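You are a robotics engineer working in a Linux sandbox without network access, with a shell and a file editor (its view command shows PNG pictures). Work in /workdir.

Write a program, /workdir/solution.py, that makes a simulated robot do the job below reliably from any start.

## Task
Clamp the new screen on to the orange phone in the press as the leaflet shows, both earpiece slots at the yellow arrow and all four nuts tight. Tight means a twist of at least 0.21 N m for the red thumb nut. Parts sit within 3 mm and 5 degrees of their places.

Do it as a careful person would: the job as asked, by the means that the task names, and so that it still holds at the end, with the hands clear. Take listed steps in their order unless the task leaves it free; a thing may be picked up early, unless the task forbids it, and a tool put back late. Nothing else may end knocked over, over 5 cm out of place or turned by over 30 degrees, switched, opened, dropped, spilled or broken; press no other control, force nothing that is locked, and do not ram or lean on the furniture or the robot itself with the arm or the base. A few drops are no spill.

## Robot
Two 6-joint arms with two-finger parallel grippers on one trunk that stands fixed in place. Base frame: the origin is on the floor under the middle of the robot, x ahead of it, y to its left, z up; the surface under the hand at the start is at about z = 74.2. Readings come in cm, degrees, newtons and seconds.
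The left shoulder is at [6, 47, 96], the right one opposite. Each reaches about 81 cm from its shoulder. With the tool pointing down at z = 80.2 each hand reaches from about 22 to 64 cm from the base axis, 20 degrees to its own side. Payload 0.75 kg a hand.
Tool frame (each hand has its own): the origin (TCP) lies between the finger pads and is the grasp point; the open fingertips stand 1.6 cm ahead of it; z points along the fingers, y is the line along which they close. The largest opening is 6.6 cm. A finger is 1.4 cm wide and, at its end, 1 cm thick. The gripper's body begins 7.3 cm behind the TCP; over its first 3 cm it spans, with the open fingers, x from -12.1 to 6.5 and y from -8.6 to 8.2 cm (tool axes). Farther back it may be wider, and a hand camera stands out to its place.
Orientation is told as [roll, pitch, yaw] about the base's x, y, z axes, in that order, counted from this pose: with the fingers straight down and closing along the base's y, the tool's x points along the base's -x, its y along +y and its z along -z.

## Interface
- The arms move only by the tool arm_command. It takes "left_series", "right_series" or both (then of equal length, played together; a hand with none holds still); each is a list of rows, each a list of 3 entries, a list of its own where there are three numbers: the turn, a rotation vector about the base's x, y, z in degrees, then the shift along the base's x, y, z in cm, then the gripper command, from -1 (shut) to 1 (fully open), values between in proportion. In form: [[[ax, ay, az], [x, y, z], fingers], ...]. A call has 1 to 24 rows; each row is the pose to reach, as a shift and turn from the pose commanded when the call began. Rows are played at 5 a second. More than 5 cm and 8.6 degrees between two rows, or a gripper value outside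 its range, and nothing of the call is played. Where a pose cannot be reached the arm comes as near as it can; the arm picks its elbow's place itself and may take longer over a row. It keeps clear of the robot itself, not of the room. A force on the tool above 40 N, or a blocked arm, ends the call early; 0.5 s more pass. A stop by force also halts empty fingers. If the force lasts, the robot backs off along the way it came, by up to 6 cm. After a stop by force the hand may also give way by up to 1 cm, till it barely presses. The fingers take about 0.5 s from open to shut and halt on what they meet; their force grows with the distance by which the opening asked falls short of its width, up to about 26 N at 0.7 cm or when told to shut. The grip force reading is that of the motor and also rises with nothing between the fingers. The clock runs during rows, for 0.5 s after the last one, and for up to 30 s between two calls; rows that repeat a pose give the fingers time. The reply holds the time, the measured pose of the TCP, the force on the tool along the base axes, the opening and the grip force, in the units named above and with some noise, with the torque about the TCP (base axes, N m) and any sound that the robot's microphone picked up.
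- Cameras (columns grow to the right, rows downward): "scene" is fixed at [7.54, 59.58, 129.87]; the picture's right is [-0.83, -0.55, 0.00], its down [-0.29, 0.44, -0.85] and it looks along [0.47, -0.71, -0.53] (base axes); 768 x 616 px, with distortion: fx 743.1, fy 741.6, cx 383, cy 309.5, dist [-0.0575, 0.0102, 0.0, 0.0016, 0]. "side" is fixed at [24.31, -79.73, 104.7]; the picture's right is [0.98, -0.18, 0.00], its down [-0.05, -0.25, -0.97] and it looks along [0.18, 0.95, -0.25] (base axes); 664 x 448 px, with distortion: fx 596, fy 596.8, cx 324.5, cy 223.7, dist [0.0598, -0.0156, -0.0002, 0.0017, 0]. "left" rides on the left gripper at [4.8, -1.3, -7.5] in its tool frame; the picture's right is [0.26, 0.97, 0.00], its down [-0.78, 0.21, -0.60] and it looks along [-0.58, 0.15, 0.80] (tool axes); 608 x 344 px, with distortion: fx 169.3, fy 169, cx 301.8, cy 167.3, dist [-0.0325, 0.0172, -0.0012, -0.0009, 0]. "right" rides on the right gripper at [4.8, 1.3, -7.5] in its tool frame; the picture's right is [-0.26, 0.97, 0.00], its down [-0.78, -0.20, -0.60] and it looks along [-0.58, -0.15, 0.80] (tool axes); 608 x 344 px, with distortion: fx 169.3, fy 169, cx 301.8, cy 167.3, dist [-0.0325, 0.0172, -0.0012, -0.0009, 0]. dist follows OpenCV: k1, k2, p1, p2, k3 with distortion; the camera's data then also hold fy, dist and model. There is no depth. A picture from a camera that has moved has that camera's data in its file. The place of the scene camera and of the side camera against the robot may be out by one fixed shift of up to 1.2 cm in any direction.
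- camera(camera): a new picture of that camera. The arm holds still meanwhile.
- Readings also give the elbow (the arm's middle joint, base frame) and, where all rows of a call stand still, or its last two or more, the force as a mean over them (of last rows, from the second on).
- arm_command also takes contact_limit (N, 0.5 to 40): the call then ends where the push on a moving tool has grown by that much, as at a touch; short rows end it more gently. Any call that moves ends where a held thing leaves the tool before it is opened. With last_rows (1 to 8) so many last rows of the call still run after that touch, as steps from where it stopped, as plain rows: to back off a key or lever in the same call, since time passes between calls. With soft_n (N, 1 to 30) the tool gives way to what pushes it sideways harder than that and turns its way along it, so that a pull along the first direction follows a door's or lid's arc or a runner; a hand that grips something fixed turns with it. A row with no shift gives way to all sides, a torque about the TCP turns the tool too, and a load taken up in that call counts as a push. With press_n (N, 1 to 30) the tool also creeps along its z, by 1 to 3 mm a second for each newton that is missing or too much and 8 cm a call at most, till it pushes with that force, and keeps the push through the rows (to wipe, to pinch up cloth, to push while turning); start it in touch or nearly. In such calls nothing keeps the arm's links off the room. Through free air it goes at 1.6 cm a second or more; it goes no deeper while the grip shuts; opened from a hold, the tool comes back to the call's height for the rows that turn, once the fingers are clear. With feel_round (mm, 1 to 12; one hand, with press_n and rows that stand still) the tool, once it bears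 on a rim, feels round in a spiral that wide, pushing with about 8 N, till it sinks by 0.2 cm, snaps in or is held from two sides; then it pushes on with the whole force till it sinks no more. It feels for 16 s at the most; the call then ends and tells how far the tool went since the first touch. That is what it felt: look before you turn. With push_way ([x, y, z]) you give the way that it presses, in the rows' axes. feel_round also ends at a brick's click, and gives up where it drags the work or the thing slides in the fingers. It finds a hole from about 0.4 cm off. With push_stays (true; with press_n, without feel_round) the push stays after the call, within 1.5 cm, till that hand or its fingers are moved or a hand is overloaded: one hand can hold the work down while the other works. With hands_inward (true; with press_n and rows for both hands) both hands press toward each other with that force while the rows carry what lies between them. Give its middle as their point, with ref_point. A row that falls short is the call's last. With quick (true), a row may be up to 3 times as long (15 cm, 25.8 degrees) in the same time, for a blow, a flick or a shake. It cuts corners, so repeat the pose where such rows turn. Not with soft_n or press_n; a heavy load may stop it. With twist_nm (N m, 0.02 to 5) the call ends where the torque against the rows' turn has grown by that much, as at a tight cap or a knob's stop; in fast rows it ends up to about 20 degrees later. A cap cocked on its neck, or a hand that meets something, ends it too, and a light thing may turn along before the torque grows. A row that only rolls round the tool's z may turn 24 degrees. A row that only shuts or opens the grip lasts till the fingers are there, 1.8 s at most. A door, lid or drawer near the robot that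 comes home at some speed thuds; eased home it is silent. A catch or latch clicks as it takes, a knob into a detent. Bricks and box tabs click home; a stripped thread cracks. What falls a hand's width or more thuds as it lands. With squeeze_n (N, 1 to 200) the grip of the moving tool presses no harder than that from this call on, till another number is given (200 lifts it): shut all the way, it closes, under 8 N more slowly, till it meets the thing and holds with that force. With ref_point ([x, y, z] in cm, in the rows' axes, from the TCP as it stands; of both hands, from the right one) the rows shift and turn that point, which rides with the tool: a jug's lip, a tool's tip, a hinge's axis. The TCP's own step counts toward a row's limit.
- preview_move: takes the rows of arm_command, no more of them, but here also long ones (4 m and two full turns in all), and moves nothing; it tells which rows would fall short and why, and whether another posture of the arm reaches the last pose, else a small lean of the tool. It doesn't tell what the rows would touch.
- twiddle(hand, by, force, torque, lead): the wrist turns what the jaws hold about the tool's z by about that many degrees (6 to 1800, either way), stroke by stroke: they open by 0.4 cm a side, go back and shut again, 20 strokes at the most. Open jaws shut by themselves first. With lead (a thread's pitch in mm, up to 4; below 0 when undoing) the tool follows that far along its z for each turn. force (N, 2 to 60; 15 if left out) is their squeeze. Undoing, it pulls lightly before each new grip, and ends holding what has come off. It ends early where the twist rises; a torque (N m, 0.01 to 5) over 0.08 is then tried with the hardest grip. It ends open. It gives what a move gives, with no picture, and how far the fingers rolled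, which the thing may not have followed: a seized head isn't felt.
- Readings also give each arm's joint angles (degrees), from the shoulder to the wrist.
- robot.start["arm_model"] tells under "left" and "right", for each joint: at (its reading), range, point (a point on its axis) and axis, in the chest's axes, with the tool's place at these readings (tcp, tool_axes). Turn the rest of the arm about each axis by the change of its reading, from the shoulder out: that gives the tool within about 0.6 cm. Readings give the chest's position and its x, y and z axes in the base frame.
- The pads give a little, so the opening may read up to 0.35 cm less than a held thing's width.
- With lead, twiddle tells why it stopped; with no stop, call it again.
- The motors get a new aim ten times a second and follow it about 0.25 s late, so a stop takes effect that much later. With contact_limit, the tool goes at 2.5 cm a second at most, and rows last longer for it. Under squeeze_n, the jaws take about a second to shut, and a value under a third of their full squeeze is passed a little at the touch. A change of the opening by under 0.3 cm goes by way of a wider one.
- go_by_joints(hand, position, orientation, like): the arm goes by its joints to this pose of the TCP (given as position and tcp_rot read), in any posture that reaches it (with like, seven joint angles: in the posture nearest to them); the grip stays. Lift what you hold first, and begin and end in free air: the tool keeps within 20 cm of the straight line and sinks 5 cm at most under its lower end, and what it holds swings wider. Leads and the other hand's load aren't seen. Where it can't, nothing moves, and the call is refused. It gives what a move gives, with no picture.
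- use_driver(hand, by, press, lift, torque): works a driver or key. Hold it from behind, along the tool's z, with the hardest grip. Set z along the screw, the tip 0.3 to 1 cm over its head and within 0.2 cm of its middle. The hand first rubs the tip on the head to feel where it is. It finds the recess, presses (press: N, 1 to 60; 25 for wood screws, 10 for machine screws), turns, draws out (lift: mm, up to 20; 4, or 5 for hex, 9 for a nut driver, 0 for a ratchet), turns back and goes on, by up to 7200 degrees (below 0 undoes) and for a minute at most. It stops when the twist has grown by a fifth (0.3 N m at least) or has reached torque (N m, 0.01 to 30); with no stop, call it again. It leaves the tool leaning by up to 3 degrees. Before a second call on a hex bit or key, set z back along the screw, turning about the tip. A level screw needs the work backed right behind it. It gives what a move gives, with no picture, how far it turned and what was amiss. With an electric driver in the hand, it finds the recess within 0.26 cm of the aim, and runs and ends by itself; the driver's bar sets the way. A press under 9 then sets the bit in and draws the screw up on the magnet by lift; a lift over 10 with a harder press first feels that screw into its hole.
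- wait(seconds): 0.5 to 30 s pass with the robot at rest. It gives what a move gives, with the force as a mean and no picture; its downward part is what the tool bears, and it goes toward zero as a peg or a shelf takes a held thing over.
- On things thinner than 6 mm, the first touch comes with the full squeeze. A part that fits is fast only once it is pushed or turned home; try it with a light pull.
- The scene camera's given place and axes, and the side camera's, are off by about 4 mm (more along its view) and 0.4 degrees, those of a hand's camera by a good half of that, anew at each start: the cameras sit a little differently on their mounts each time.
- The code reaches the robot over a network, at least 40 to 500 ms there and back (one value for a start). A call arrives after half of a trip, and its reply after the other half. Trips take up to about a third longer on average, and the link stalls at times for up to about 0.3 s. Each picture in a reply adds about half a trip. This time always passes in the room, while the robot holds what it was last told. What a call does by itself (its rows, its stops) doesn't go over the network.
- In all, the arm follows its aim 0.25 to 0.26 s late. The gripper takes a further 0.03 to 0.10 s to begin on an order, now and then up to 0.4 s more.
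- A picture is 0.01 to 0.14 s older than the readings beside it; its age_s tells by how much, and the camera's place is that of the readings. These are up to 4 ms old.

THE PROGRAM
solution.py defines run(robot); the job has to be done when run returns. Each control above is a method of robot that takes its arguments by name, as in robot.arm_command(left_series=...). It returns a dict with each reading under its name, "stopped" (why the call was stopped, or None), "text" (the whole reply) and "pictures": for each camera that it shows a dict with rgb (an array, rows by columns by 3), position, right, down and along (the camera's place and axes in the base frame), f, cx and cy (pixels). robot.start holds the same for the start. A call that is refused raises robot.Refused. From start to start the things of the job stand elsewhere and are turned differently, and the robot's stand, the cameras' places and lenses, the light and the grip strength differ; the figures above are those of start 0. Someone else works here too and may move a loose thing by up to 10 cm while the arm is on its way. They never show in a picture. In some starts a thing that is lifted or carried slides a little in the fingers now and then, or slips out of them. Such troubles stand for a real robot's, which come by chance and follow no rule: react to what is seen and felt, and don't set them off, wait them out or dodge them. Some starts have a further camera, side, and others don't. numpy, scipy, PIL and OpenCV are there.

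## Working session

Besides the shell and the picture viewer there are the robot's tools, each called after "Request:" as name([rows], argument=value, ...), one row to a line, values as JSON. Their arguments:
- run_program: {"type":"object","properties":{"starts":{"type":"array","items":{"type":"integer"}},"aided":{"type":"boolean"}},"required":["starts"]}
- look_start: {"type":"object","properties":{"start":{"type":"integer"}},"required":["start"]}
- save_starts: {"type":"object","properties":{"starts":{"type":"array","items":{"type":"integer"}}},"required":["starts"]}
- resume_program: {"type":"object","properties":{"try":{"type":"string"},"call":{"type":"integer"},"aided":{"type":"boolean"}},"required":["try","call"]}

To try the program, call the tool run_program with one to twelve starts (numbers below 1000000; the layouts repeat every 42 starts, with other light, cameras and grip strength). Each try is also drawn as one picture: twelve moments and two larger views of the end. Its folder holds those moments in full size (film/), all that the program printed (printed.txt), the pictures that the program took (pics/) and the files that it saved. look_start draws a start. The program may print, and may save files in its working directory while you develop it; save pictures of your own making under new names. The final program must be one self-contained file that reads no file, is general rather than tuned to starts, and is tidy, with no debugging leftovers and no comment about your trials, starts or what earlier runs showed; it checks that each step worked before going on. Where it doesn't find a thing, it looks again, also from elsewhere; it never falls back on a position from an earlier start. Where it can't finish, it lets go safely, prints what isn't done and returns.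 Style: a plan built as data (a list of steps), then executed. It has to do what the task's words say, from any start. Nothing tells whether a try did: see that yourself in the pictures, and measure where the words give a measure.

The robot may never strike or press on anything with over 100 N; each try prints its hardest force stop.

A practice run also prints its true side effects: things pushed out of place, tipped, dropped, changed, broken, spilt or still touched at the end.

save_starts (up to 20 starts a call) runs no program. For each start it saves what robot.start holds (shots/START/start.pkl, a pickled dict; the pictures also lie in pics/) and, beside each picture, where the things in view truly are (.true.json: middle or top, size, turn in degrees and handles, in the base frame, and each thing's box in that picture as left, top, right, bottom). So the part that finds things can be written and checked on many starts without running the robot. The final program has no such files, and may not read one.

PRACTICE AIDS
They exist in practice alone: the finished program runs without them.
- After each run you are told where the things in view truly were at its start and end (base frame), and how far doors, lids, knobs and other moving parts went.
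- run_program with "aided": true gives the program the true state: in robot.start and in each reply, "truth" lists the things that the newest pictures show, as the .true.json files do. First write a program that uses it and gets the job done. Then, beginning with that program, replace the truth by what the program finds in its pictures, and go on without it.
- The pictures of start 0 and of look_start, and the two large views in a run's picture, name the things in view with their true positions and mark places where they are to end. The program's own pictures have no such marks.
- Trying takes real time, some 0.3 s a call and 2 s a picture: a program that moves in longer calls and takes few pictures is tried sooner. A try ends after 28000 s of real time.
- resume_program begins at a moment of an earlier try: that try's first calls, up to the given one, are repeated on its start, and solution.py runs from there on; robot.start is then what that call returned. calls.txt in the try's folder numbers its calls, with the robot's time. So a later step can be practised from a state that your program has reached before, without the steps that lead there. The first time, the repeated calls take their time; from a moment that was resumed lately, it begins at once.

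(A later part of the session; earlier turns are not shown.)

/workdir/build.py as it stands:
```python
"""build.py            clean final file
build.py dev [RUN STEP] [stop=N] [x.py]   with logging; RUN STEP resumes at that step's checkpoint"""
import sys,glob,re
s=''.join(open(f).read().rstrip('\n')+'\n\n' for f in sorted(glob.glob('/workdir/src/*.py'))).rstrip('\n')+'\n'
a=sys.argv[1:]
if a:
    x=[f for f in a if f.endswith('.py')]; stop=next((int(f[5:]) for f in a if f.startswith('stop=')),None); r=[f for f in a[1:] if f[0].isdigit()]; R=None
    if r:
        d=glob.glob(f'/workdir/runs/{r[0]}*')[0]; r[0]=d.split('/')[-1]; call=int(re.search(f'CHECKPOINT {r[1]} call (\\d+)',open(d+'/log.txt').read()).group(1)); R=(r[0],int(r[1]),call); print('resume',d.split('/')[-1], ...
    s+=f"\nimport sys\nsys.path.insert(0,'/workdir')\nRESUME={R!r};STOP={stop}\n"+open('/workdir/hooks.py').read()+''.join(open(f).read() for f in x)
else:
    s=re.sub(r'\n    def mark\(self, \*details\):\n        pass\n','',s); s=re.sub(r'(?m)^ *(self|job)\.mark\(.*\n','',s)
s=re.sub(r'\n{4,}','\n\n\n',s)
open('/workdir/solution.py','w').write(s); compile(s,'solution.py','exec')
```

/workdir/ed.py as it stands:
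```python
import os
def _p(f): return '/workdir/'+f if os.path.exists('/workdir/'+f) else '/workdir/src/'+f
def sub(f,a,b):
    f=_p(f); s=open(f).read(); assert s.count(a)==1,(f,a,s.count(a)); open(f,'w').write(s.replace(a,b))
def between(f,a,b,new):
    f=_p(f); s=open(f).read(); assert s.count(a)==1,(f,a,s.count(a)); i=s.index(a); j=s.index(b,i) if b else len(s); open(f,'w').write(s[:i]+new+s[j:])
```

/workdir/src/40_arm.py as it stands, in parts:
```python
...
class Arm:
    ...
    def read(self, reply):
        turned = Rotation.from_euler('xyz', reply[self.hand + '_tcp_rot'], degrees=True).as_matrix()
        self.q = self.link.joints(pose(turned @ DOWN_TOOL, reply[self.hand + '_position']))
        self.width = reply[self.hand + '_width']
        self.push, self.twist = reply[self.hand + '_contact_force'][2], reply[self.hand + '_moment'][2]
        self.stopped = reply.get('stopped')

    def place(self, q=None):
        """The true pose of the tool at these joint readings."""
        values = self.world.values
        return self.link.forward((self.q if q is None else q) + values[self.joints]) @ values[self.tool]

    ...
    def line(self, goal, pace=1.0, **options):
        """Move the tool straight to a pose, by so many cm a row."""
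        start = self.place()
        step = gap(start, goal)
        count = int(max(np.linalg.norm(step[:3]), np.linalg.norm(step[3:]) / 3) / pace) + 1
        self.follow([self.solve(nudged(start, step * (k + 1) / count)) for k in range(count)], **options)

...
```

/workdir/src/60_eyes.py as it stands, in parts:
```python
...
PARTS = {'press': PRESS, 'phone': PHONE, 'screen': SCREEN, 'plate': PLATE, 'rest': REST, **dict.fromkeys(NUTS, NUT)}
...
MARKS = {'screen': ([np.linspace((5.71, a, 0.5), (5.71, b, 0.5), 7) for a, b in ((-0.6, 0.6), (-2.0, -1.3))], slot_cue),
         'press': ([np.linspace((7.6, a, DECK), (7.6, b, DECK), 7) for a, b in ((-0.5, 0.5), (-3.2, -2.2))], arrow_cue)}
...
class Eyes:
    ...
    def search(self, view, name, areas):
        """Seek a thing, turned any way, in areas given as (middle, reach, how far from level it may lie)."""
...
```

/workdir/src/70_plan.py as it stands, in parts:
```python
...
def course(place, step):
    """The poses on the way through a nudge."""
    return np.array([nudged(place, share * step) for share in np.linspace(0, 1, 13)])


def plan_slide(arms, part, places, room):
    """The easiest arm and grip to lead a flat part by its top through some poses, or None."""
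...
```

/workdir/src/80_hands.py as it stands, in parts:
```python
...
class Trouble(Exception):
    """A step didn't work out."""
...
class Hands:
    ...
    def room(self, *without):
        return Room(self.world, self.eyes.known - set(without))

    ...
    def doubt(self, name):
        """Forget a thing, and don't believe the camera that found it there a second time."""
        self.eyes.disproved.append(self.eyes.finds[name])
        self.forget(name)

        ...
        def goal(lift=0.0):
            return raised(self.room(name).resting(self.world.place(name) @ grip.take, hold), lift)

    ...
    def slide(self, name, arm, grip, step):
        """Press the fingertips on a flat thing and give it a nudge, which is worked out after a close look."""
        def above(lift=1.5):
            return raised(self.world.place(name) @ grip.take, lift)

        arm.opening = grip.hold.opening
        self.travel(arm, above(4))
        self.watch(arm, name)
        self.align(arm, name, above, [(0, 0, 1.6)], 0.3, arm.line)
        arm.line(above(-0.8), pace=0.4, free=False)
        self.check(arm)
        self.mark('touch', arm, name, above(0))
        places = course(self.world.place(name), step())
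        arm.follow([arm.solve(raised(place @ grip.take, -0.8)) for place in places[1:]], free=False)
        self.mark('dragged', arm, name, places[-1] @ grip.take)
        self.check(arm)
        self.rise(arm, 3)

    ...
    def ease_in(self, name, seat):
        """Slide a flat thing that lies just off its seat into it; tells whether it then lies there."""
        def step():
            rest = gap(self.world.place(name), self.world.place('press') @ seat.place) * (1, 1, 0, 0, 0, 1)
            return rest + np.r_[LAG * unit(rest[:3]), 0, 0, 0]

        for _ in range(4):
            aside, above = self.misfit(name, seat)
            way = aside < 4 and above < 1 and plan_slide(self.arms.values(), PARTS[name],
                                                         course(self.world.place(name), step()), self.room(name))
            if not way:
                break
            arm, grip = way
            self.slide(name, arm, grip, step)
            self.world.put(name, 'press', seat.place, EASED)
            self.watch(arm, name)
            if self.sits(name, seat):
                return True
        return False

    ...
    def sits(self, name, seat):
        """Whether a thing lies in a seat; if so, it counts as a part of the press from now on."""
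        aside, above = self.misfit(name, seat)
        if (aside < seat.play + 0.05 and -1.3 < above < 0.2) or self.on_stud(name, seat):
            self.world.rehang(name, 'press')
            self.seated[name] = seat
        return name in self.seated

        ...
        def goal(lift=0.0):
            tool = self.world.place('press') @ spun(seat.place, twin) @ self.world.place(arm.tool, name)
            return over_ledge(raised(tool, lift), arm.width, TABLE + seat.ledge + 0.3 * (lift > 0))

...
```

```bash
cd /workdir && cat > drops2.py <<'E'
import glob,re,collections
import numpy as np
rows=collections.defaultdict(list)
for d in sorted(glob.glob('runs/0[34][0-9]_*')):
    try: L=open(d+'/log.txt').read().split('\n')
    except OSError: continue
    s=int(d.split('start')[1]); cur=None
    for l in L:
        m=re.search(r't=(\d+) (down|lifted|hover|aside|left) (\w+).* w ([\d.]+) .*tips \[(.*?)\]',l)
        if m:
            tips=np.mean([float(x) for x in m.group(5).split()]); t=int(m.group(1))
            if m.group(2)=='down': cur=dict(n=m.group(3),t0=t,tips=[tips],end='?'); rows[s,d[5:8]].append(cur)
            elif cur and m.group(2) in('lifted','hover'): cur['tips'].append(tips)
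            elif cur: cur['end']='ok'; cur['t']=t-cur['t0']; cur=None
        if 'left the tool' in l and cur: cur['end']='DROP'; cur['t']=int(re.search(r't=(\d+)',l).group(1))-cur['t0']; cur=None
for k in sorted(rows):
    odd=[c for c in rows[k] if c['end']=='DROP' or np.ptp(c['tips'][1:] or [0])>0.12]
    if odd: print(k,' | '.join(f"{c['n'][:2]} {c['tips'][0]:.2f}>{c['tips'][-1]:.2f} {c.get('t','')}{'*DROP*' if c['end']=='DROP' else ''}" for c in rows[k]))
E
python drops2.py
```

```text
(5, '032') ph 0.01>0.02 20 | sc -0.27>-0.51 18 | sc 0.08>0.07 28 | pl 1.67>1.68 26 | nu 0.23>0.30 39 | nu 0.45>0.53 74*DROP* | nu 0.37>0.35 46 | nu 0.41>0.34 44 | nu 0.43>0.31 44 | nu 0.30>0.24 30 | nu 0.36>0.20 49 | nu 0.26>0.33 38
(9, '033') ph 0.09>0.38 39 | sc -0.04>-0.06 52 | pl 1.20>1.47 28 | nu 0.51>1.08 30 | nu 0.42>0.43 34 | nu 0.43>0.41 28 | nu 0.47>0.42 19 | nu 0.39>0.51 34
(9, '045') ph 0.03>0.01 40 | sc -0.01>-0.09 11*DROP*
(10, '033') ph 0.07>0.04 27 | sc -0.10>0.10 70 | pl 1.56>1.53 28 | nu 0.28>0.28 32 | nu 0.40>0.35 28 | nu 0.43>0.48 18 | nu 0.27>0.35 28
(10, '034') nu 0.30>0.22  | nu 0.14>0.15  | nu 0.41>0.31 50 | nu 0.16>0.20 50 | nu 0.39>0.24 60 | nu 0.30>0.62 21 | nu 0.30>0.67  | nu 0.46>0.33  | nu 0.68>0.68  | nu 0.53>0.44 64 | nu 0.46>0.24 66 | nu 0.39>0.21 74 | nu 0.37>0.81 31 | nu 0.67>0.67  | nu 0.69>0.69  | nu 0.34>0.27 21 | nu 0.22>0.17  | nu 0.69>0.70  | nu 0.69>0.68 
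(11, '032') ph 0.01>0.01 28*DROP* | ph 0.03>0.01 24 | sc -0.18>0.06 33 | pl 1.19>1.21 24 | nu 0.26>0.13 36 | nu 0.33>0.79 48 | nu 0.34>0.17 33 | nu 0.34>0.15 17 | nu 0.34>0.98 36 | nu 0.49>0.49 
(11, '033') ph 0.06>0.03 26 | sc -0.30>-0.51 15 | sc 0.05>0.04 10*DROP* | sc 0.08>0.06 31 | pl 1.64>1.92 28 | nu 0.23>0.04 30 | nu 0.23>0.28 24 | nu 0.09>0.15 15 | nu 0.23>0.36 36 | nu 0.20>0.09 37
(15, '036') ph 0.01>0.02 27 | sc -0.15>-0.16 23*DROP* | sc 0.09>0.09 10*DROP* | pl 1.21>1.68 21 | nu 0.30>0.07  | nu 0.34>0.26 26 | nu 0.45>0.36  | nu 0.49>0.38 23 | nu 0.23>0.11  | nu 0.47>0.41 20 | nu 0.46>0.43  | nu 0.21>0.18 37
(16, '036') ph 0.02>0.01 34 | sc -0.29>0.11 41 | pl 1.63>1.63 25 | nu 0.31>0.20  | nu 0.40>0.65 28 | nu 0.21>0.21  | nu 0.42>0.38 37 | nu 0.70>1.18  | nu 0.66>0.71 25 | nu 0.50>0.55 46
(16, '045') ph 0.03>0.01 36 | sc -0.15>-0.15 10*DROP* | sc -0.02>-0.07 34
(17, '037') ph 0.07>0.06 25 | sc -0.36>-0.52 16 | sc 0.08>0.10 27 | pl 1.56>1.53 24 | nu 0.43>0.52 29 | nu 0.38>0.42 35 | nu 0.21>0.28 25 | nu 0.49>0.61 32 | nu 0.45>0.49 36
(19, '037') ph 0.07>0.04 23 | sc -0.16>-0.26 35*DROP* | sc 0.07>0.08 25 | pl 1.46>1.29 24 | nu 0.27>0.30 23 | nu 0.40>0.31 27 | nu 0.34>0.28 15 | nu 0.14>0.17 33 | nu 0.27>0.21 7*DROP* | nu 0.29>0.30 21
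(20, '037') ph 0.01>0.01 18 | sc -0.10>0.26 37 | pl 1.23>1.18 30 | nu 0.23>0.27 6*DROP* | nu 0.40>0.40 27 | nu 0.11>0.11  | nu 0.27>0.24 29 | nu 0.30>0.27 22 | nu 0.36>0.46 32
(22, '037') ph 0.00>-0.02 14*DROP* | ph 0.02>-0.07 29 | sc -0.18>-0.30 23 | pl 1.46>1.40 7*DROP* | pl 1.65>1.67 36 | nu 0.44>0.55 26 | nu 0.22>0.10 31 | nu 0.36>0.33 22 | nu 0.28>0.11 34 | nu 0.46>0.55 18
(24, '037') ph 0.09>0.09 32 | sc -0.53>-0.53  | sc -0.15>-0.17 17 | sc 0.12>0.15 41 | pl 1.29>1.28 24 | nu 0.18>0.29 30 | nu 0.22>0.20 33 | nu 0.49>0.31 29 | nu 0.34>0.49 39
(24, '038') nu 0.26>0.10 29 | nu 0.19>0.29 40 | nu 0.24>0.41 36 | nu 0.42>0.34 92 | nu 0.38>0.39 88 | nu 0.44>0.33 70 | nu 0.43>0.45 67 | nu 0.28>0.32  | nu 0.38>0.42 76 | nu 0.29>0.38 55 | nu 0.39>0.46 56
(24, '039') ph 0.08>0.11 26 | sc -0.11>-0.11 17 | sc 0.12>0.15 43 | pl 1.29>1.29 27 | nu 0.39>0.32 37 | nu 0.34>0.26 45 | nu 0.29>0.21 21 | nu 0.13>0.37 44 | nu 0.12>0.18 40
(25, '039') ph -0.01>-0.03 37 | sc -0.23>-0.40 31 | pl 1.38>1.36 27 | nu 0.40>0.23 33 | nu 0.44>0.57 37 | nu 0.29>0.35 18 | nu 0.08>0.12 32 | nu 0.39>0.51 25
(27, '032') ph 0.03>0.35 62 | sc -0.20>-0.20 36 | pl 1.58>1.58 21 | nu 0.26>0.26 29 | nu 0.25>0.21 36 | nu 0.15>0.10 22 | nu 0.33>0.29 26
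(28, '032') ph 0.03>0.04 21 | sc -0.55>-0.56 18 | sc 0.08>0.09 7*DROP* | sc 0.08>0.07 43 | pl 1.26>1.29 23 | nu 0.39>0.41 29 | nu 0.33>0.16 48 | nu 0.36>0.27 27 | nu 0.13>0.20 23 | nu 0.21>0.38 19 | nu 0.32>0.21 24
(28, '033') ph 0.04>0.04 32 | sc -0.55>-0.61 16 | sc 0.09>0.07 9*DROP* | sc -0.25>-0.05 35 | pl 1.58>1.54 28 | nu 0.46>0.42 28 | nu 0.24>0.23 31 | nu 0.37>0.24 28 | nu 0.26>0.26  | nu 0.17>0.20 31
(30, '039') ph 0.02>0.03 34 | sc 0.01>-0.04 18 | pl 1.48>1.13 76 | nu 0.46>0.41 30 | nu 0.37>0.40 24 | nu 0.25>0.24 23 | nu 0.58>0.59 22
(31, '039') ph 0.05>0.04 20 | sc -0.04>-0.03 23 | pl 1.63>1.67 23 | nu 0.41>0.48 27 | nu 0.30>0.41 23 | nu 0.24>0.24 22 | nu 0.16>0.26 21 | nu 0.36>0.45 33
(32, '039') ph 0.13>0.11 27 | sc -0.32>-0.32 26 | pl 1.40>1.45 37 | nu 0.27>0.20 35 | nu 0.24>0.31 28 | nu 0.35>0.56 45 | nu 0.39>0.48 18
(34, '033') ph 0.06>0.07 33 | sc -0.57>-0.58 16 | sc 0.09>0.11 31 | pl 1.58>1.32 36 | nu 0.34>0.23 33 | nu 0.32>0.41 37 | nu 0.41>0.51 15 | nu 1.00>1.17  | nu 0.46>0.38 22
(34, '046') ph 0.08>0.07 21 | sc -0.40>-0.60 15 | sc 0.08>0.08 16*DROP* | sc -0.11>-0.13 23
(36, '042') ph 0.08>0.06 32 | sc -0.17>-0.21 26 | pl 1.56>1.27 27 | nu 0.35>0.29 30 | nu 0.50>0.52 26 | nu 0.41>0.37 19 | nu 0.13>0.08 21
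(37, '040') ph -0.01>0.20 28 | sc -0.62>-0.60 17 | sc 0.02>0.03 7*DROP* | sc 0.02>0.06 35 | pl 1.48>1.50 24 | nu 0.16>0.27 22 | nu 0.17>0.22 34 | nu 0.31>0.33 16 | nu 0.44>0.61 36 | nu 0.30>0.30 27
(39, '033') ph -0.02>-0.04 53 | sc -0.34>-0.38 16 | sc 0.01>0.03 33 | pl 1.29>1.28 29 | nu 0.27>0.30 31 | nu 0.39>0.47 32 | nu 0.45>0.36 29 | nu 0.29>0.28 35
(41, '040') ph 0.06>0.04 27*DROP* | ph -0.03>-0.01 27 | sc -0.14>-0.15 15*DROP* | sc -0.55>-0.22 32 | pl 1.55>1.50 19 | nu 0.29>0.39 23 | nu 0.29>0.34 24 | nu 0.33>0.17 36 | nu 0.29>0.28 23
(41, '046') ph 0.04>0.06 41 | sc -0.07>-0.07 5*DROP* | sc -0.27>-0.26 54
(43, '041') ph 0.01>0.01 47 | sc -0.15>-0.53 20 | sc 0.02>0.02 5*DROP* | sc 0.01>0.02 10*DROP* | sc -0.21>-0.26 31 | pl 1.70>1.46 8*DROP* | pl 1.51>1.44 57 | nu 0.36>0.38 32 | nu 0.07>0.09 33 | nu 0.44>0.41 11*DROP*
(70, '042') ph 0.04>0.05 24 | sc -0.48>-0.53 15 | sc 0.09>0.10 38 | pl 1.54>1.48 29 | nu 0.40>0.21 30 | nu 0.18>0.23 29 | nu 0.31>0.23 27 | nu 0.34>0.17 47
(120, '042') ph 0.03>0.21 28 | sc -0.14>-0.14 37 | pl 1.52>1.42 30 | nu 0.36>0.33 29 | nu 0.47>0.49 25 | nu 0.36>0.36 25 | nu 0.41>0.35 22
(391, '045') ph 0.01>0.36 30 | sc -0.33>-0.34 16 | sc 0.03>0.06 31
(391, '046') ph -0.23>-0.22 23 | sc -0.23>-0.23 16 | sc 0.01>0.04 12*DROP* | sc -0.12>-0.14 34*DROP* | sc 0.04>0.04 4*DROP* | sc 0.09>0.09 4*DROP* | sc 0.07>0.07 5*DROP* | sc 0.12>0.12 
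```

```bash
cd /workdir && cat > leads.py <<'E'
import glob,re
out=[]
for d in sorted(glob.glob('runs/0[34][0-9]_*')):
    try: L=open(d+'/log.txt').read().split('\n')
    except OSError: continue
    lead=[]
    for l in L:
        m=re.search(r'screen ok .* lead (-?[\d.]+)',l)
        if m: lead.append(float(m.group(1)))
        if ' down screen' in l and len(lead)>1: out.append((lead[-2],d[5:]))
print(sorted(out)[:22],len(out))
E
python leads.py; grep -n "other way round" -B6 -A10 src/80_hands.py
```

```text
[(0.0, '046_start391'), (0.0, '046_start391'), (0.0, '046_start391'), (0.0, '046_start391'), (0.0, '046_start391'), (0.65, '041_start43'), (1.3, '040_start36'), (1.31, '042_start36'), (1.34, '032_start11'), (1.34, '033_start11'), (1.35, '030_start39'), (1.46, '037_start24'), (1.51, '041_start78'), (1.53, '032_start27'), (1.62, '037_start17'), (1.65, '042_start33'), (1.67, '045_start9'), (1.69, '040_start33'), (1.7, '033_start9'), (1.9, '037_start20'), (1.92, '039_start24'), (1.92, '040_start37')] 96
262-        hover = top + 0.5 - tip_heights(goal(), hold.opening).min()
263-        arm.opening = hold.opening
264-        self.travel(arm, goal(hover + 3))
265-        self.watch(arm, name)
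266-        self.review(self.view, name)
267-        if self.eyes.lead.get(name, 0) < 0:
268:            raise Trouble(f'the {name} lies the other way round')
269-        arm.line(goal(hover))
270-        self.check(arm)
271-        tips = [(0, side * hold.width / 2 * bool(PARTS[name].period), 1.6) for side in (1, -1)]
272-        self.align(arm, name, lambda: goal(hover), tips, 0.15, arm.settle)
273-        if self.sits(name, seat):
274-            return
275-        arm.line(goal(0.3), pace=0.5)
276-        for _ in range(3):
277-            arm.line(goal(), pace=0.5, free=False)
278-            if arm.push < 6 and not arm.stopped:
```

```bash
cd /workdir && cat > e.py <<'E'
from ed import *
sub('80_hands.py','''        if self.sits(name, seat):
            return
        arm.line(goal(0.3), pace=0.5)
''','''        if self.sits(name, seat):
            return
        if name in MARKS and self.eyes.lead[name] < 0.2:
            self.doubt(name)
            raise Trouble(f'the {name} shows no earpiece slot, and may lie face down')
        arm.line(goal(0.3), pace=0.5)
''')
sub('80_hands.py','''            way = aside < 4 and above < 1 and plan_slide(self.arms.values(), PARTS[name],
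                                                         course(self.world.place(name), step()), self.room(name))
''','''            places = course(self.world.place(name), step())
            way = aside < 4 and above < 1 and plan_slide(self.arms.values(), PARTS[name], places, self.room(name))
''')
E
python e.py && awk 'length>120' src/*.py; grep -l "dragged" runs/0[23]*/log.txt runs/04[0-2]*/log.txt | tr '\n' ' '; grep -h dragged runs/0[23]*/log.txt runs/04[0-2]*/log.txt | cut -c1-110 | tail; python build.py dev stop=3
```

```text
runs/029_start39/log.txt runs/031_start39/log.txt runs/032_start27/log.txt runs/032_start39/log.txt runs/033_start11/log.txt runs/033_start39/log.txt #107 t=234 dragged screen miss [ 0.17 -0.3 -0.07 -0.42 -0.45 -0.5 ] w 4.60 Fz -4.70 tips [0.42 0.44] z 0.14 ti
#116 t=252 dragged screen miss [ 0.26 -0.05 -0.01 -0.14 -0.3  0.04] w 4.60 Fz -6.20 tips [0.48 0.48] z 0.16 ti
#127 t=273 dragged screen miss [ 0.13 -0.2 -0.  0.11 -0.53 -0.38] w 4.60 Fz -5.00 tips [0.51 0.48] z 0.21 tilt
#136 t=291 dragged screen miss [ 0.27 -0.1 -0.01 -0.25 -0.33 0.39] w 4.60 Fz -4.40 tips [0.48 0.49] z 0.28 til
#8 t=175 dragged screen miss [ 0.49 0.  -0.05 0.02 -1.15 -0.68] w 4.58 Fz 7.30 tips [0.45 0.47] z 1.23 tilt 0.
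#71 t=172 dragged screen miss [ 0.35 -0.11 0.03 -0.06 -0.55 -0.59] w 4.61 Fz 9.30 tips [0.54 0.52] z 1.36 tilt
#67 t=154 dragged screen miss [ 0.47 0.03 -0.05 -0.13 -0.93 -0.64] w 4.61 Fz 7.70 tips [0.44 0.46] z 1.23 tilt
#91 t=173 dragged screen miss [ 0.33 -0.12 -0.53 -0.44 -0.69 -0.1 ] w 4.62 Fz -6.40 tips [0.85 0.8 ] z 0.63 ti
#101 t=192 dragged screen miss [ 0.31 -0.85 0.05 -0.57 -0.67 -0.4 ] w 4.66 Fz -1.90 tips [0.57 0.52] z -0.09 t
#62 t=144 dragged screen miss [ 0.29 -0.09 -0.08 -0.27 -0.88 -0.68] w 4.60 Fz 7.60 tips [0.4 0.44] z 1.23 tilt
```

Request:
run_program(starts=[39,27,81,11,28,43])

```text
start 39: the program ran to its end; ended at 203 s after 116 calls; force stops 0; side effects: none; picture: runs/047_start39/film.png
truly, at the start (base frame, cm): screen press middle [50.1, -0.6, 76.5], turned -100.0 degrees; orange phone middle [48.0, 28.3, 74.6], turned 46.0 degrees; new phone screen middle [63.1, 17.3, 75.6], turned 64.0 degrees; clear press plate middle [61.4, -25.5, 76.0], turned -93.0 degrees; red thumb nut middle [40.0, -17.4, 75.0], turned 77.0 degrees; red thumb nut middle [45.1, -23.1, 75.0], turned -60.0 degrees; red thumb nut middle [49.2, -17.3, 75.0], turned 78.0 degrees; red thumb nut middle [43.1, -29.1, 75.0], turned -20.0 degrees; screen rest middle [63.1, 17.3, 74.8], turned -116.0 degrees; new port board middle [44.0, 42.0, 75.6], turned 0.0 degrees; board rest middle [44.0, 42.0, 74.8], turned -90.0 degrees; yellow cloth middle [38.2, -54.7, 75.8]
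truly, at the end (base frame, cm): screen press middle [50.1, -0.6, 76.5], turned -100.0 degrees; orange phone middle [50.2, -0.6, 76.4], turned -100.0 degrees; new phone screen middle [50.1, -0.6, 76.8], turned -100.0 degrees; clear press plate middle [61.4, -25.5, 76.0], turned -93.0 degrees; red thumb nut middle [40.0, -17.4, 75.0], turned 77.0 degrees; red thumb nut middle [45.1, -23.1, 75.0], turned -60.0 degrees; red thumb nut middle [49.2, -17.3, 75.0], turned 78.0 degrees; red thumb nut middle [43.1, -29.1, 75.0], turned -20.0 degrees; screen rest middle [63.1, 17.3, 74.8], turned -116.0 degrees; yellow cloth middle [38.2, -54.7, 75.8]; press leaflet middle [79.9, -1.0, 87.3], turned -90.0 degrees; blue tray middle [60.5, -55.5, 75.5], turned -90.0 degrees; screen carton middle [80.0, 30.0, 77.0], turned -88.0 degrees; new port board middle [44.0, 42.0, 75.6], turned 0.0 degrees; board rest middle [44.0, 42.0, 74.8], turned -90.0 degrees; yellow scrap tray middle [60.5, 42.0, 75.1], turned -90.0 degrees
Done.

start 27: the program ran to its end; ended at 179 s after 92 calls; force stops 0; side effects: none; picture: runs/047_start27/film.png
truly, at the start (base frame, cm): screen press middle [44.3, -5.8, 76.5], turned 96.0 degrees; orange phone middle [49.2, 17.7, 74.6], turned 158.0 degrees; new phone screen middle [63.3, 15.5, 75.6], turned 90.0 degrees; clear press plate middle [60.7, -3.6, 76.0], turned -82.0 degrees; red thumb nut middle [43.5, -19.3, 75.0], turned -10.0 degrees; red thumb nut middle [50.4, -29.4, 75.0], turned 144.0 degrees; red thumb nut middle [54.6, -21.0, 75.0], turned -143.0 degrees; red thumb nut middle [63.3, -27.1, 75.0], turned -163.0 degrees; yellow cloth middle [38.2, -54.7, 75.8]
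truly, at the end (base frame, cm): screen press middle [44.3, -5.8, 76.5], turned 96.0 degrees; orange phone middle [44.4, -5.8, 76.4], turned 96.0 degrees; new phone screen middle [44.3, -5.8, 76.8], turned 96.0 degrees; clear press plate middle [60.7, -3.6, 76.0], turned -82.0 degrees; red thumb nut middle [43.5, -19.3, 75.0], turned -10.0 degrees; red thumb nut middle [50.4, -29.4, 75.0], turned 144.0 degrees; red thumb nut middle [54.6, -21.0, 75.0], turned -143.0 degrees; red thumb nut middle [63.3, -27.1, 75.0], turned -163.0 degrees; yellow cloth middle [38.2, -54.7, 75.8]; screen rest middle [63.3, 15.5, 74.8], turned -90.0 degrees; press leaflet middle [79.9, -1.0, 87.3], turned -90.0 degrees; blue tray middle [60.5, -55.5, 75.5], turned -90.0 degrees
the left arm was stopped: stopped in row 8 (left hand): the 
Done.

start 81: the program ran to its end; ended at 200 s after 114 calls; force stops 0; side effects: none; picture: runs/047_start81/film.png
truly, at the start (base frame, cm): screen press middle [50.1, -0.6, 76.5], turned -100.0 degrees; orange phone middle [48.0, 28.3, 74.6], turned 46.0 degrees; new phone screen middle [63.1, 17.3, 75.6], turned 64.0 degrees; clear press plate middle [61.4, -25.5, 76.0], turned -93.0 degrees; red thumb nut middle [40.0, -17.4, 75.0], turned 77.0 degrees; red thumb nut middle [45.1, -23.2, 75.0], turned -60.0 degrees; red thumb nut middle [49.2, -17.3, 75.0], turned 78.0 degrees; red thumb nut middle [43.1, -29.1, 75.0], turned -20.0 degrees; yellow cloth middle [38.2, -54.7, 75.8]
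truly, at the end (base frame, cm): screen press middle [50.1, -0.6, 76.5], turned -100.0 degrees; orange phone middle [50.1, -0.6, 76.4], turned -100.0 degrees; new phone screen middle [50.2, -0.6, 76.8], turned -100.0 degrees; clear press plate middle [61.4, -25.5, 76.0], turned -93.0 degrees; red thumb nut middle [40.0, -17.4, 75.0], turned 77.0 degrees; red thumb nut middle [45.1, -23.2, 75.0], turned -60.0 degrees; red thumb nut middle [49.2, -17.3, 75.0], turned 78.0 degrees; red thumb nut middle [43.1, -29.1, 75.0], turned -20.0 degrees; screen rest middle [63.1, 17.3, 74.8], turned -116.0 degrees; yellow cloth middle [38.2, -54.7, 75.8]; press leaflet middle [79.9, -1.0, 87.3], turned -90.0 degrees; blue tray middle [60.5, -55.5, 75.5], turned -90.0 degrees; screen carton middle [80.0, 30.0, 77.0], turned -88.0 degrees; new port board middle [44.0, 42.0, 75.6], turned 0.0 degrees; board rest middle [44.0, 42.0, 74.8], turned -90.0 degrees; yellow scrap tray middle [60.5, 42.0, 75.1], turned -90.0 degrees
Done.

start 11: the program ran to its end; ended at 141 s after 81 calls; force stops 0; side effects: none; picture: runs/047_start11/film.png
truly, at the start (base frame, cm): screen press middle [47.3, 9.2, 76.5], turned -80.0 degrees; orange phone middle [46.9, 26.9, 74.6], turned 43.0 degrees; new phone screen middle [59.6, 27.5, 75.6], turned 93.0 degrees; clear press plate middle [62.3, 7.0, 76.0], turned -90.0 degrees; red thumb nut middle [40.3, -10.8, 75.0], turned 41.0 degrees; red thumb nut middle [51.6, -19.2, 75.0], turned 72.0 degrees; red thumb nut middle [53.5, -3.9, 75.0], turned 79.0 degrees; red thumb nut middle [63.1, -8.0, 75.0], turned -167.0 degrees; screen rest middle [59.6, 27.5, 74.8], turned -87.0 degrees; new port board middle [44.0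, 52.0, 75.6], turned 0.0 degrees; board rest middle [44.0, 52.0, 74.8], turned -90.0 degrees; yellow scrap tray middle [60.5, 52.0, 75.1], turned -90.0 degrees; press leaflet middle [79.6, 7.7, 87.3], turned -89.0 degrees
truly, at the end (base frame, cm): screen press middle [47.3, 9.2, 76.5], turned -80.0 degrees; orange phone middle [47.4, 9.2, 76.4], turned -80.0 degrees; new phone screen middle [47.3, 9.2, 76.8], turned -80.0 degrees; clear press plate middle [62.3, 7.0, 76.0], turned -90.0 degrees; red thumb nut middle [40.3, -10.8, 75.0], turned 41.0 degrees; red thumb nut middle [51.6, -19.2, 75.0], turned 72.0 degrees; red thumb nut middle [53.5, -3.9, 75.0], turned 79.0 degrees; red thumb nut middle [63.1, -8.0, 75.0], turned -167.0 degrees; screen rest middle [59.6, 27.5, 74.8], turned -87.0 degrees; yellow cloth middle [38.2, -44.7, 75.8]; press leaflet middle [79.6, 7.7, 87.3], turned -89.0 degrees; blue tray middle [60.5, -45.5, 75.5], turned -90.0 degrees; new port board middle [44.0, 52.0, 75.6], turned 0.0 degrees; board rest middle [44.0, 52.0, 74.8], turned -90.0 degrees; screen carton middle [80.0, 40.0, 77.0], turned -88.0 degrees
Done.

start 28: the program ran to its end; ended at 167 s after 88 calls; force stops 0; side effects: none; picture: runs/047_start28/film.png
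truly, at the start (base frame, cm): screen press middle [41.8, -5.7, 76.5], turned -95.0 degrees; orange phone middle [44.2, 9.8, 74.6], turned -170.0 degrees; new phone screen middle [58.1, 15.1, 75.6], turned 72.0 degrees; clear press plate middle [57.3, -7.5, 76.0], turned -87.0 degrees; red thumb nut middle [41.8, -21.0, 75.0], turned 0.0 degrees; red thumb nut middle [35.6, -30.1, 75.0], turned -176.0 degrees; red thumb nut middle [59.2, -19.5, 75.0], turned 161.0 degrees; red thumb nut middle [49.0, -35.1, 75.0], turned -66.0 degrees; screen rest middle [58.1, 15.1, 74.8], turned -108.0 degrees; new port board middle [39.0, 37.0, 75.6], turned 0.0 degrees; board rest middle [39.0, 37.0, 74.8], turned -90.0 degrees; yellow scrap tray middle [55.5, 37.0, 75.1], turned -90.0 degrees
truly, at the end (base frame, cm): screen press middle [41.8, -5.7, 76.5], turned -95.0 degrees; orange phone middle [41.8, -5.7, 76.4], turned -95.0 degrees; new phone screen middle [41.8, -5.7, 76.8], turned -96.0 degrees; clear press plate middle [57.3, -7.5, 76.0], turned -87.0 degrees; red thumb nut middle [41.8, -21.0, 75.0], turned 0.0 degrees; red thumb nut middle [35.6, -30.1, 75.0], turned -176.0 degrees; red thumb nut middle [59.2, -19.5, 75.0], turned 161.0 degrees; red thumb nut middle [49.0, -35.1, 75.0], turned -66.0 degrees; screen rest middle [58.1, 15.1, 74.8], turned -108.0 degrees; yellow cloth middle [33.2, -59.7, 75.8]; press leaflet middle [74.9, -6.0, 87.3], turned -90.0 degrees; blue tray middle [55.5, -60.5, 75.5], turned -90.0 degrees; new port board middle [39.0, 37.0, 75.6], turned 0.0 degrees; board rest middle [39.0, 37.0, 74.8], turned -90.0 degrees; yellow scrap tray middle [55.5, 37.0, 75.1], turned -90.0 degrees
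Done.

start 43: the program ran to its end; ended at 195 s after 95 calls; force stops 0; side effects: none; picture: runs/047_start43/film.png
truly, at the start (base frame, cm): screen press middle [42.7, 16.1, 76.5], turned 88.0 degrees; orange phone middle [47.1, 35.0, 74.6], turned -135.0 degrees; new phone screen middle [60.3, 28.7, 75.6], turned 92.0 degrees; clear press plate middle [59.6, 9.9, 76.0], turned 10.0 degrees; red thumb nut middle [39.7, -10.1, 75.0], turned 22.0 degrees; red thumb nut middle [42.9, -3.7, 75.0], turned -86.0 degrees; red thumb nut middle [55.8, -1.7, 75.0], turned 115.0 degrees; red thumb nut middle [49.1, -1.7, 75.0], turned -20.0 degrees; screen rest middle [60.3, 28.7, 74.8], turned -88.0 degrees; new port board middle [44.0, 52.0, 75.6], turned 0.0 degrees; board rest middle [44.0, 52.0, 74.8], turned -90.0 degrees; yellow cloth middle [38.2, -44.7, 75.8]; yellow scrap tray middle [60.5, 52.0, 75.1], turned -90.0 degrees; blue tray middle [60.5, -45.5, 75.5], turned -90.0 degrees
truly, at the end (base frame, cm): screen press middle [42.7, 16.1, 76.5], turned 88.0 degrees; orange phone middle [42.7, 16.0, 76.4], turned 88.0 degrees; new phone screen middle [42.7, 16.0, 76.8], turned 88.0 degrees; clear press plate middle [59.4, 14.2, 76.0], turned 15.0 degrees; red thumb nut middle [39.7, -10.1, 75.0], turned 22.0 degrees; red thumb nut middle [42.9, -3.7, 75.0], turned -86.0 degrees; red thumb nut middle [55.8, -1.7, 75.0], turned 115.0 degrees; red thumb nut middle [49.1, -1.7, 75.0], turned -20.0 degrees; screen rest middle [60.3, 28.7, 74.8], turned -88.0 degrees; yellow cloth middle [38.2, -44.7, 75.8]; press leaflet middle [78.9, 9.7, 87.3], turned -90.0 degrees; new port board middle [44.0, 52.0, 75.6], turned 0.0 degrees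; board rest middle [44.0, 52.0, 74.8], turned -90.0 degrees; blue tray middle [60.5, -45.5, 75.5], turned -90.0 degrees; yellow scrap tray middle [60.5, 52.0, 75.1], turned -90.0 degrees; screen carton middle [80.0, 40.0, 77.0], turned -88.0 degrees
the screen cannot be seated as it is held
Done.
```

```bash
cd /workdir && grep -c dragged runs/047_*/log.txt | tr '\n' ' '; python build.py && cp solution.py final_v2.py && awk 'length>120' solution.py; grep -n "\.mark(\|sys\.\|open(\|pickle\|truth" solution.py; cat > unused.py <<'E'
import ast,re,collections
s=open('solution.py').read(); t=ast.parse(s)
words=collections.Counter(re.findall(r'[A-Za-z_]\w*',re.sub(r'""".*?"""|#[^\n]*','',s,flags=re.S)))
names=set()
for n in ast.walk(t):
    if isinstance(n,(ast.FunctionDef,ast.ClassDef)): names.add(n.name)
    if isinstance(n,ast.Name) and isinstance(n.ctx,ast.Store): names.add(n.id)
    if isinstance(n,ast.alias): names.add(n.asname or n.name)
print('once only:',[n for n in names if words[n]<2 and not n.startswith('_')])
for f in ast.walk(t):
    if isinstance(f,ast.FunctionDef):
        st={n.id for n in ast.walk(f) if isinstance(n,ast.Name) and isinstance(n.ctx,ast.Store)}|{a.arg for a in f.args.args}
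        ld={n.id for n in ast.walk(f) if isinstance(n,ast.Name) and isinstance(n.ctx,ast.Load)}
        u=st-ld-{'_','self'}
        if u: print(f.name,u)
E
python unused.py
```

```text
runs/047_start11/log.txt:0 runs/047_start27/log.txt:1 runs/047_start28/log.txt:0 runs/047_start39/log.txt:1 runs/047_start43/log.txt:0 runs/047_start81/log.txt:1 once only: []
scan {'total'}
seen_from {'eye'}
```

Request:
run_program(starts=[1003,1056,1109,1162,1215,1268])

```text
start 1003: the program ran to its end; ended at 1308 s after 765 calls; force stops 0; side effects: none; picture: runs/048_start1003/film.png
truly, at the start (base frame, cm): screen press middle [42.4, 8.0, 76.5], turned -88.0 degrees; orange phone middle [46.5, 30.9, 74.6], turned 85.0 degrees; new phone screen middle [57.4, 17.6, 75.6], turned 80.0 degrees; clear press plate middle [56.3, 2.2, 76.0], turned -91.0 degrees; red thumb nut middle [35.2, -9.5, 75.0], turned 100.0 degrees; red thumb nut middle [55.1, -15.3, 75.0], turned -78.0 degrees; red thumb nut middle [52.6, -10.1, 75.0], turned 71.0 degrees; red thumb nut middle [50.5, -23.6, 75.0], turned -111.0 degrees; screen rest middle [57.4, 17.6, 74.8], turned -100.0 degrees; new port board middle [39.0, 47.0, 75.6], turned 0.0 degrees; board rest middle [39.0, 47.0, 74.8], turned -90.0 degrees
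truly, at the end (base frame, cm): screen press middle [41.9, 8.2, 76.5], turned -91.0 degrees; orange phone middle [41.9, 8.2, 76.4], turned -91.0 degrees; new phone screen middle [41.9, 8.2, 76.8], turned -91.0 degrees; clear press plate middle [41.9, 8.1, 78.8], turned -91.0 degrees; red thumb nut middle [46.3, 3.2, 78.9], turned 142.0 degrees; red thumb nut middle [46.4, 13.2, 78.9], turned -43.0 degrees; red thumb nut middle [37.5, 3.2, 78.9], turned 75.0 degrees; red thumb nut middle [37.6, 13.2, 78.9], turned 168.0 degrees; yellow cloth middle [33.2, -49.7, 75.8]; new port board middle [39.0, 47.0, 75.6], turned 0.0 degrees; board rest middle [39.0, 47.0, 74.8], turned -90.0 degrees; yellow scrap tray middle [55.5, 47.0, 75.1], turned -90.0 degrees; blue tray middle [55.5, -50.5, 75.5], turned -90.0 degrees; screen rest middle [57.4, 17.6, 74.8], turned -100.0 degrees
lay the screen on the phone: the screen cannot be seated as it is held
Done.

start 1056: the program ran to its end; ended at 1399 s after 849 calls; force stops 1, the hardest at 40 N; side effects: none; picture: runs/048_start1056/film.png
truly, at the start (base frame, cm): screen press middle [40.7, 6.2, 76.5], turned -77.0 degrees; orange phone middle [43.5, 24.8, 74.6], turned -84.0 degrees; new phone screen middle [54.6, 27.2, 75.6], turned 78.0 degrees; clear press plate middle [56.4, 6.7, 76.0], turned -96.0 degrees; red thumb nut middle [47.7, -7.7, 75.0], turned -156.0 degrees; red thumb nut middle [36.7, -8.9, 75.0], turned 80.0 degrees; red thumb nut middle [43.4, -16.8, 75.0], turned 60.0 degrees; red thumb nut middle [52.1, -24.1, 75.0], turned -99.0 degrees; screen rest middle [54.6, 27.2, 74.8], turned -102.0 degrees; new port board middle [39.0, 47.0, 75.6], turned 0.0 degrees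; board rest middle [39.0, 47.0, 74.8], turned -90.0 degrees
truly, at the end (base frame, cm): screen press middle [39.0, 7.1, 76.5], turned -79.0 degrees; orange phone middle [39.0, 7.1, 76.4], turned -79.0 degrees; new phone screen middle [39.0, 7.0, 76.8], turned -79.0 degrees; clear press plate middle [39.0, 7.1, 78.8], turned -79.0 degrees; red thumb nut middle [35.6, 1.3, 78.9], turned 105.0 degrees; red thumb nut middle [44.3, 3.0, 78.9], turned 163.0 degrees; red thumb nut middle [42.4, 12.8, 78.9], turned 89.0 degrees; red thumb nut middle [33.7, 11.2, 78.9], turned -52.0 degrees; yellow cloth middle [33.2, -49.7, 75.8]; new port board middle [39.0, 47.0, 75.6], turned 0.0 degrees; board rest middle [39.0, 47.0, 74.8], turned -90.0 degrees; yellow scrap tray middle [55.5, 47.0, 75.1], turned -90.0 degrees; blue tray middle [55.5, -50.5, 75.5], turned -90.0 degrees; screen rest middle [54.6, 27.2, 74.8], turned -102.0 degrees; burnt port board middle [58.0, 60.0, 74.4], turned -10.0 degrees
screw a nut on to stud 1: the right arm was stopped: stopped in row 3 (right hand): the force on the tool passed its limit at 40 N (the readings are from after the stop); the commanded pose is now the measured one
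Done.

start 1109: the program ran to its end; ended at 1330 s after 765 calls; force stops 0; side effects: none; picture: runs/048_start1109/film.png
truly, at the start (base frame, cm): screen press middle [43.4, 3.5, 76.5], turned -93.0 degrees; orange phone middle [41.6, 24.5, 74.6], turned -123.0 degrees; new phone screen middle [58.6, 25.5, 75.6], turned 102.0 degrees; clear press plate middle [57.3, 2.6, 76.0], turned -93.0 degrees; red thumb nut middle [43.2, -14.0, 75.0], turned -25.0 degrees; red thumb nut middle [36.9, -26.2, 74.8], turned -112.0 degrees; red thumb nut middle [49.2, -9.7, 75.0], turned 24.0 degrees; red thumb nut middle [52.6, -17.9, 75.0], turned -25.0 degrees; screen rest middle [58.6, 25.5, 74.8], turned -78.0 degrees; new port board middle [39.0, 47.0, 75.6], turned 0.0 degrees; board rest middle [39.0, 47.0, 74.8], turned -90.0 degrees; yellow scrap tray middle [55.5, 47.0, 75.1], turned -90.0 degrees
truly, at the end (base frame, cm): screen press middle [42.8, 3.3, 76.5], turned -91.0 degrees; orange phone middle [42.8, 3.4, 76.4], turned -91.0 degrees; new phone screen middle [42.8, 3.3, 76.8], turned -91.0 degrees; clear press plate middle [42.8, 3.3, 78.8], turned -90.0 degrees; red thumb nut middle [38.5, 8.4, 78.9], turned 71.0 degrees; red thumb nut middle [47.2, -1.7, 78.9], turned 84.0 degrees; red thumb nut middle [47.3, 8.3, 78.9], turned -30.0 degrees; red thumb nut middle [38.4, -1.6, 78.9], turned -65.0 degrees; new port board middle [39.0, 47.0, 75.6], turned 0.0 degrees; yellow cloth middle [33.2, -49.7, 75.8]; board rest middle [39.0, 47.0, 74.8], turned -90.0 degrees; yellow scrap tray middle [55.5, 47.0, 75.1], turned -90.0 degrees; blue tray middle [55.5, -50.5, 75.5], turned -90.0 degrees; screen rest middle [58.6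, 25.5, 74.8], turned -78.0 degrees; burnt port board middle [58.0, 60.0, 74.4], turned -10.0 degrees
lay the screen on the phone: the screen cannot be seated as it is held
Done.

start 1162: the program ran to its end; ended at 1649 s after 1018 calls; force stops 0; side effects: none; picture: runs/048_start1162/film.png
truly, at the start (base frame, cm): screen press middle [41.8, -5.7, 76.5], turned -95.0 degrees; orange phone middle [44.2, 9.8, 74.6], turned -170.0 degrees; new phone screen middle [58.1, 15.1, 75.6], turned 72.0 degrees; clear press plate middle [57.3, -7.5, 76.0], turned -87.0 degrees; red thumb nut middle [41.8, -21.0, 75.0], turned 0.0 degrees; red thumb nut middle [35.6, -30.1, 75.0], turned -176.0 degrees; red thumb nut middle [59.2, -19.5, 75.0], turned 161.0 degrees; red thumb nut middle [49.0, -35.1, 75.0], turned -66.0 degrees; screen rest middle [58.1, 15.1, 74.8], turned -108.0 degrees; new port board middle [39.0, 37.0, 75.6], turned 0.0 degrees; board rest middle [39.0, 37.0, 74.8], turned -90.0 degrees; yellow scrap tray middle [55.5, 37.0, 75.1], turned -90.0 degrees
truly, at the end (base frame, cm): screen press middle [41.2, -5.9, 76.5], turned -97.0 degrees; orange phone middle [41.2, -5.9, 76.4], turned -97.0 degrees; new phone screen middle [41.2, -5.8, 76.8], turned -97.0 degrees; clear press plate middle [41.2, -5.8, 78.8], turned -98.0 degrees; red thumb nut middle [44.9, -11.4, 78.9], turned -20.0 degrees; red thumb nut middle [46.2, -1.5, 78.9], turned 1.0 degrees; red thumb nut middle [36.2, -10.2, 78.9], turned -127.0 degrees; red thumb nut middle [37.5, -0.3, 78.9], turned -92.0 degrees; yellow cloth middle [33.2, -59.7, 75.8]; yellow scrap tray middle [55.5, 37.0, 75.1], turned -90.0 degrees; blue tray middle [55.5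, -60.5, 75.5], turned -90.0 degrees; screen rest middle [58.1, 15.1, 74.8], turned -108.0 degrees
lay the screen on the phone: the left arm was stopped: stopped in row 4 (left hand): the held thing left the tool; the commanded pose is now the measured one
lay the screen on the phone: the left arm was stopped: stopped in row 14 (left hand): the held thing left the tool; the commanded pose is now the measured one
lay the screen on the phone: the screen is out of reach
lay the screen on the phone: the screen is out of reach
lay the screen on the phone: the screen is out of reach
lay the screen on the phone: the left arm was stopped: stopped in row 16 (left hand): the held thing left the tool; the commanded pose is now the measured one
screw a nut on to stud 1: the nut 4 is not in the hand
screw a nut on to stud 4: the right arm was stopped: stopped in row 9 (right hand): the held thing left the tool; the commanded pose is now the measured one
Done.

start 1215: the program ran to its end; ended at 1962 s after 1178 calls; force stops 0; side effects: none; picture: runs/048_start1215/film.png
truly, at the start (base frame, cm): screen press middle [50.1, -0.6, 76.5], turned -100.0 degrees; orange phone middle [48.0, 28.3, 74.6], turned 46.0 degrees; new phone screen middle [63.1, 17.3, 75.6], turned 64.0 degrees; clear press plate middle [61.4, -25.5, 76.0], turned -93.0 degrees; red thumb nut middle [40.0, -17.4, 75.0], turned 77.0 degrees; red thumb nut middle [45.1, -23.2, 75.0], turned -60.0 degrees; red thumb nut middle [49.2, -17.3, 75.0], turned 78.0 degrees; red thumb nut middle [43.1, -29.1, 75.0], turned -20.0 degrees; new port board middle [44.0, 42.0, 75.6], turned 0.0 degrees; board rest middle [44.0, 42.0, 74.8], turned -90.0 degrees; screen rest middle [63.1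, 17.3, 74.8], turned -116.0 degrees
truly, at the end (base frame, cm): screen press middle [48.8, -0.8, 76.5], turned -96.0 degrees; orange phone middle [48.8, -0.9, 76.4], turned -96.0 degrees; new phone screen middle [48.8, -0.9, 76.8], turned -96.0 degrees; clear press plate middle [48.8, -0.9, 78.8], turned -96.0 degrees; red thumb nut middle [44.9, 4.6, 78.9], turned -46.0 degrees; red thumb nut middle [53.7, 3.7, 78.9], turned -178.0 degrees; red thumb nut middle [43.8, -5.3, 78.9], turned 4.0 degrees; red thumb nut middle [52.6, -6.3, 78.9], turned 151.0 degrees; new port board middle [44.0, 42.0, 75.6], turned 0.0 degrees; board rest middle [44.0, 42.0, 74.8], turned -90.0 degrees; yellow cloth middle [38.2, -54.7, 75.8]; yellow scrap tray middle [60.5, 42.0, 75.1], turned -90.0 degrees; blue tray middle [60.5, -55.5, 75.5], turned -90.0 degrees; burnt port board middle [63.0, 55.0, 74.4], turned -10.0 degrees
Done.

start 1268: the program ran to its end; ended at 1234 s after 751 calls; force stops 0; side effects: none; picture: runs/048_start1268/film.png
truly, at the start (base frame, cm): screen press middle [39.5, 8.6, 76.5], turned -90.0 degrees; orange phone middle [41.6, 33.1, 74.6], turned -157.0 degrees; new phone screen middle [58.6, 30.4, 75.6], turned 77.0 degrees; clear press plate middle [55.2, 9.6, 76.0], turned -87.0 degrees; red thumb nut middle [38.2, -12.2, 75.0], turned -150.0 degrees; red thumb nut middle [40.6, -17.6, 75.0], turned 147.0 degrees; red thumb nut middle [56.8, -4.8, 75.0], turned 115.0 degrees; red thumb nut middle [50.7, -11.2, 75.0], turned -74.0 degrees; screen rest middle [58.6, 30.4, 74.8], turned -103.0 degrees; new port board middle [39.0, 52.0, 75.6], turned 0.0 degrees; board rest middle [39.0, 52.0, 74.8], turned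 -90.0 degrees; yellow scrap tray middle [55.5, 52.0, 75.1], turned -90.0 degrees; press leaflet middle [74.9, 9.0, 87.3], turned -90.0 degrees; screen carton middle [75.0, 40.0, 77.0], turned -88.0 degrees; yellow cloth middle [33.2, -44.7, 75.8]
truly, at the end (base frame, cm): screen press middle [38.4, 9.0, 76.5], turned -90.0 degrees; orange phone middle [38.4, 9.1, 76.4], turned -90.0 degrees; new phone screen middle [38.4, 9.1, 76.8], turned -90.0 degrees; clear press plate middle [38.4, 9.0, 78.8], turned -89.0 degrees; red thumb nut middle [34.0, 14.0, 78.9], turned 89.0 degrees; red thumb nut middle [42.8, 4.0, 78.9], turned -171.0 degrees; red thumb nut middle [34.0, 4.0, 78.9], turned 61.0 degrees; red thumb nut middle [42.8, 14.0, 78.9], turned 99.0 degrees; yellow cloth middle [33.2, -44.7, 75.8]; new port board middle [39.0, 52.0, 75.6], turned 0.0 degrees; board rest middle [39.0, 52.0, 74.8], turned -90.0 degrees; blue tray middle [55.5, -45.5, 75.5], turned -90.0 degrees; yellow scrap tray middle [55.5, 52.0, 75.1], turned -90.0 degrees; screen rest middle [58.6, 30.4, 74.8], turned -103.0 degrees; burnt port board middle [58.0, 65.0, 74.4], turned -10.0 degrees
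lay the screen on the phone: the screen is not where it was
Done.
```

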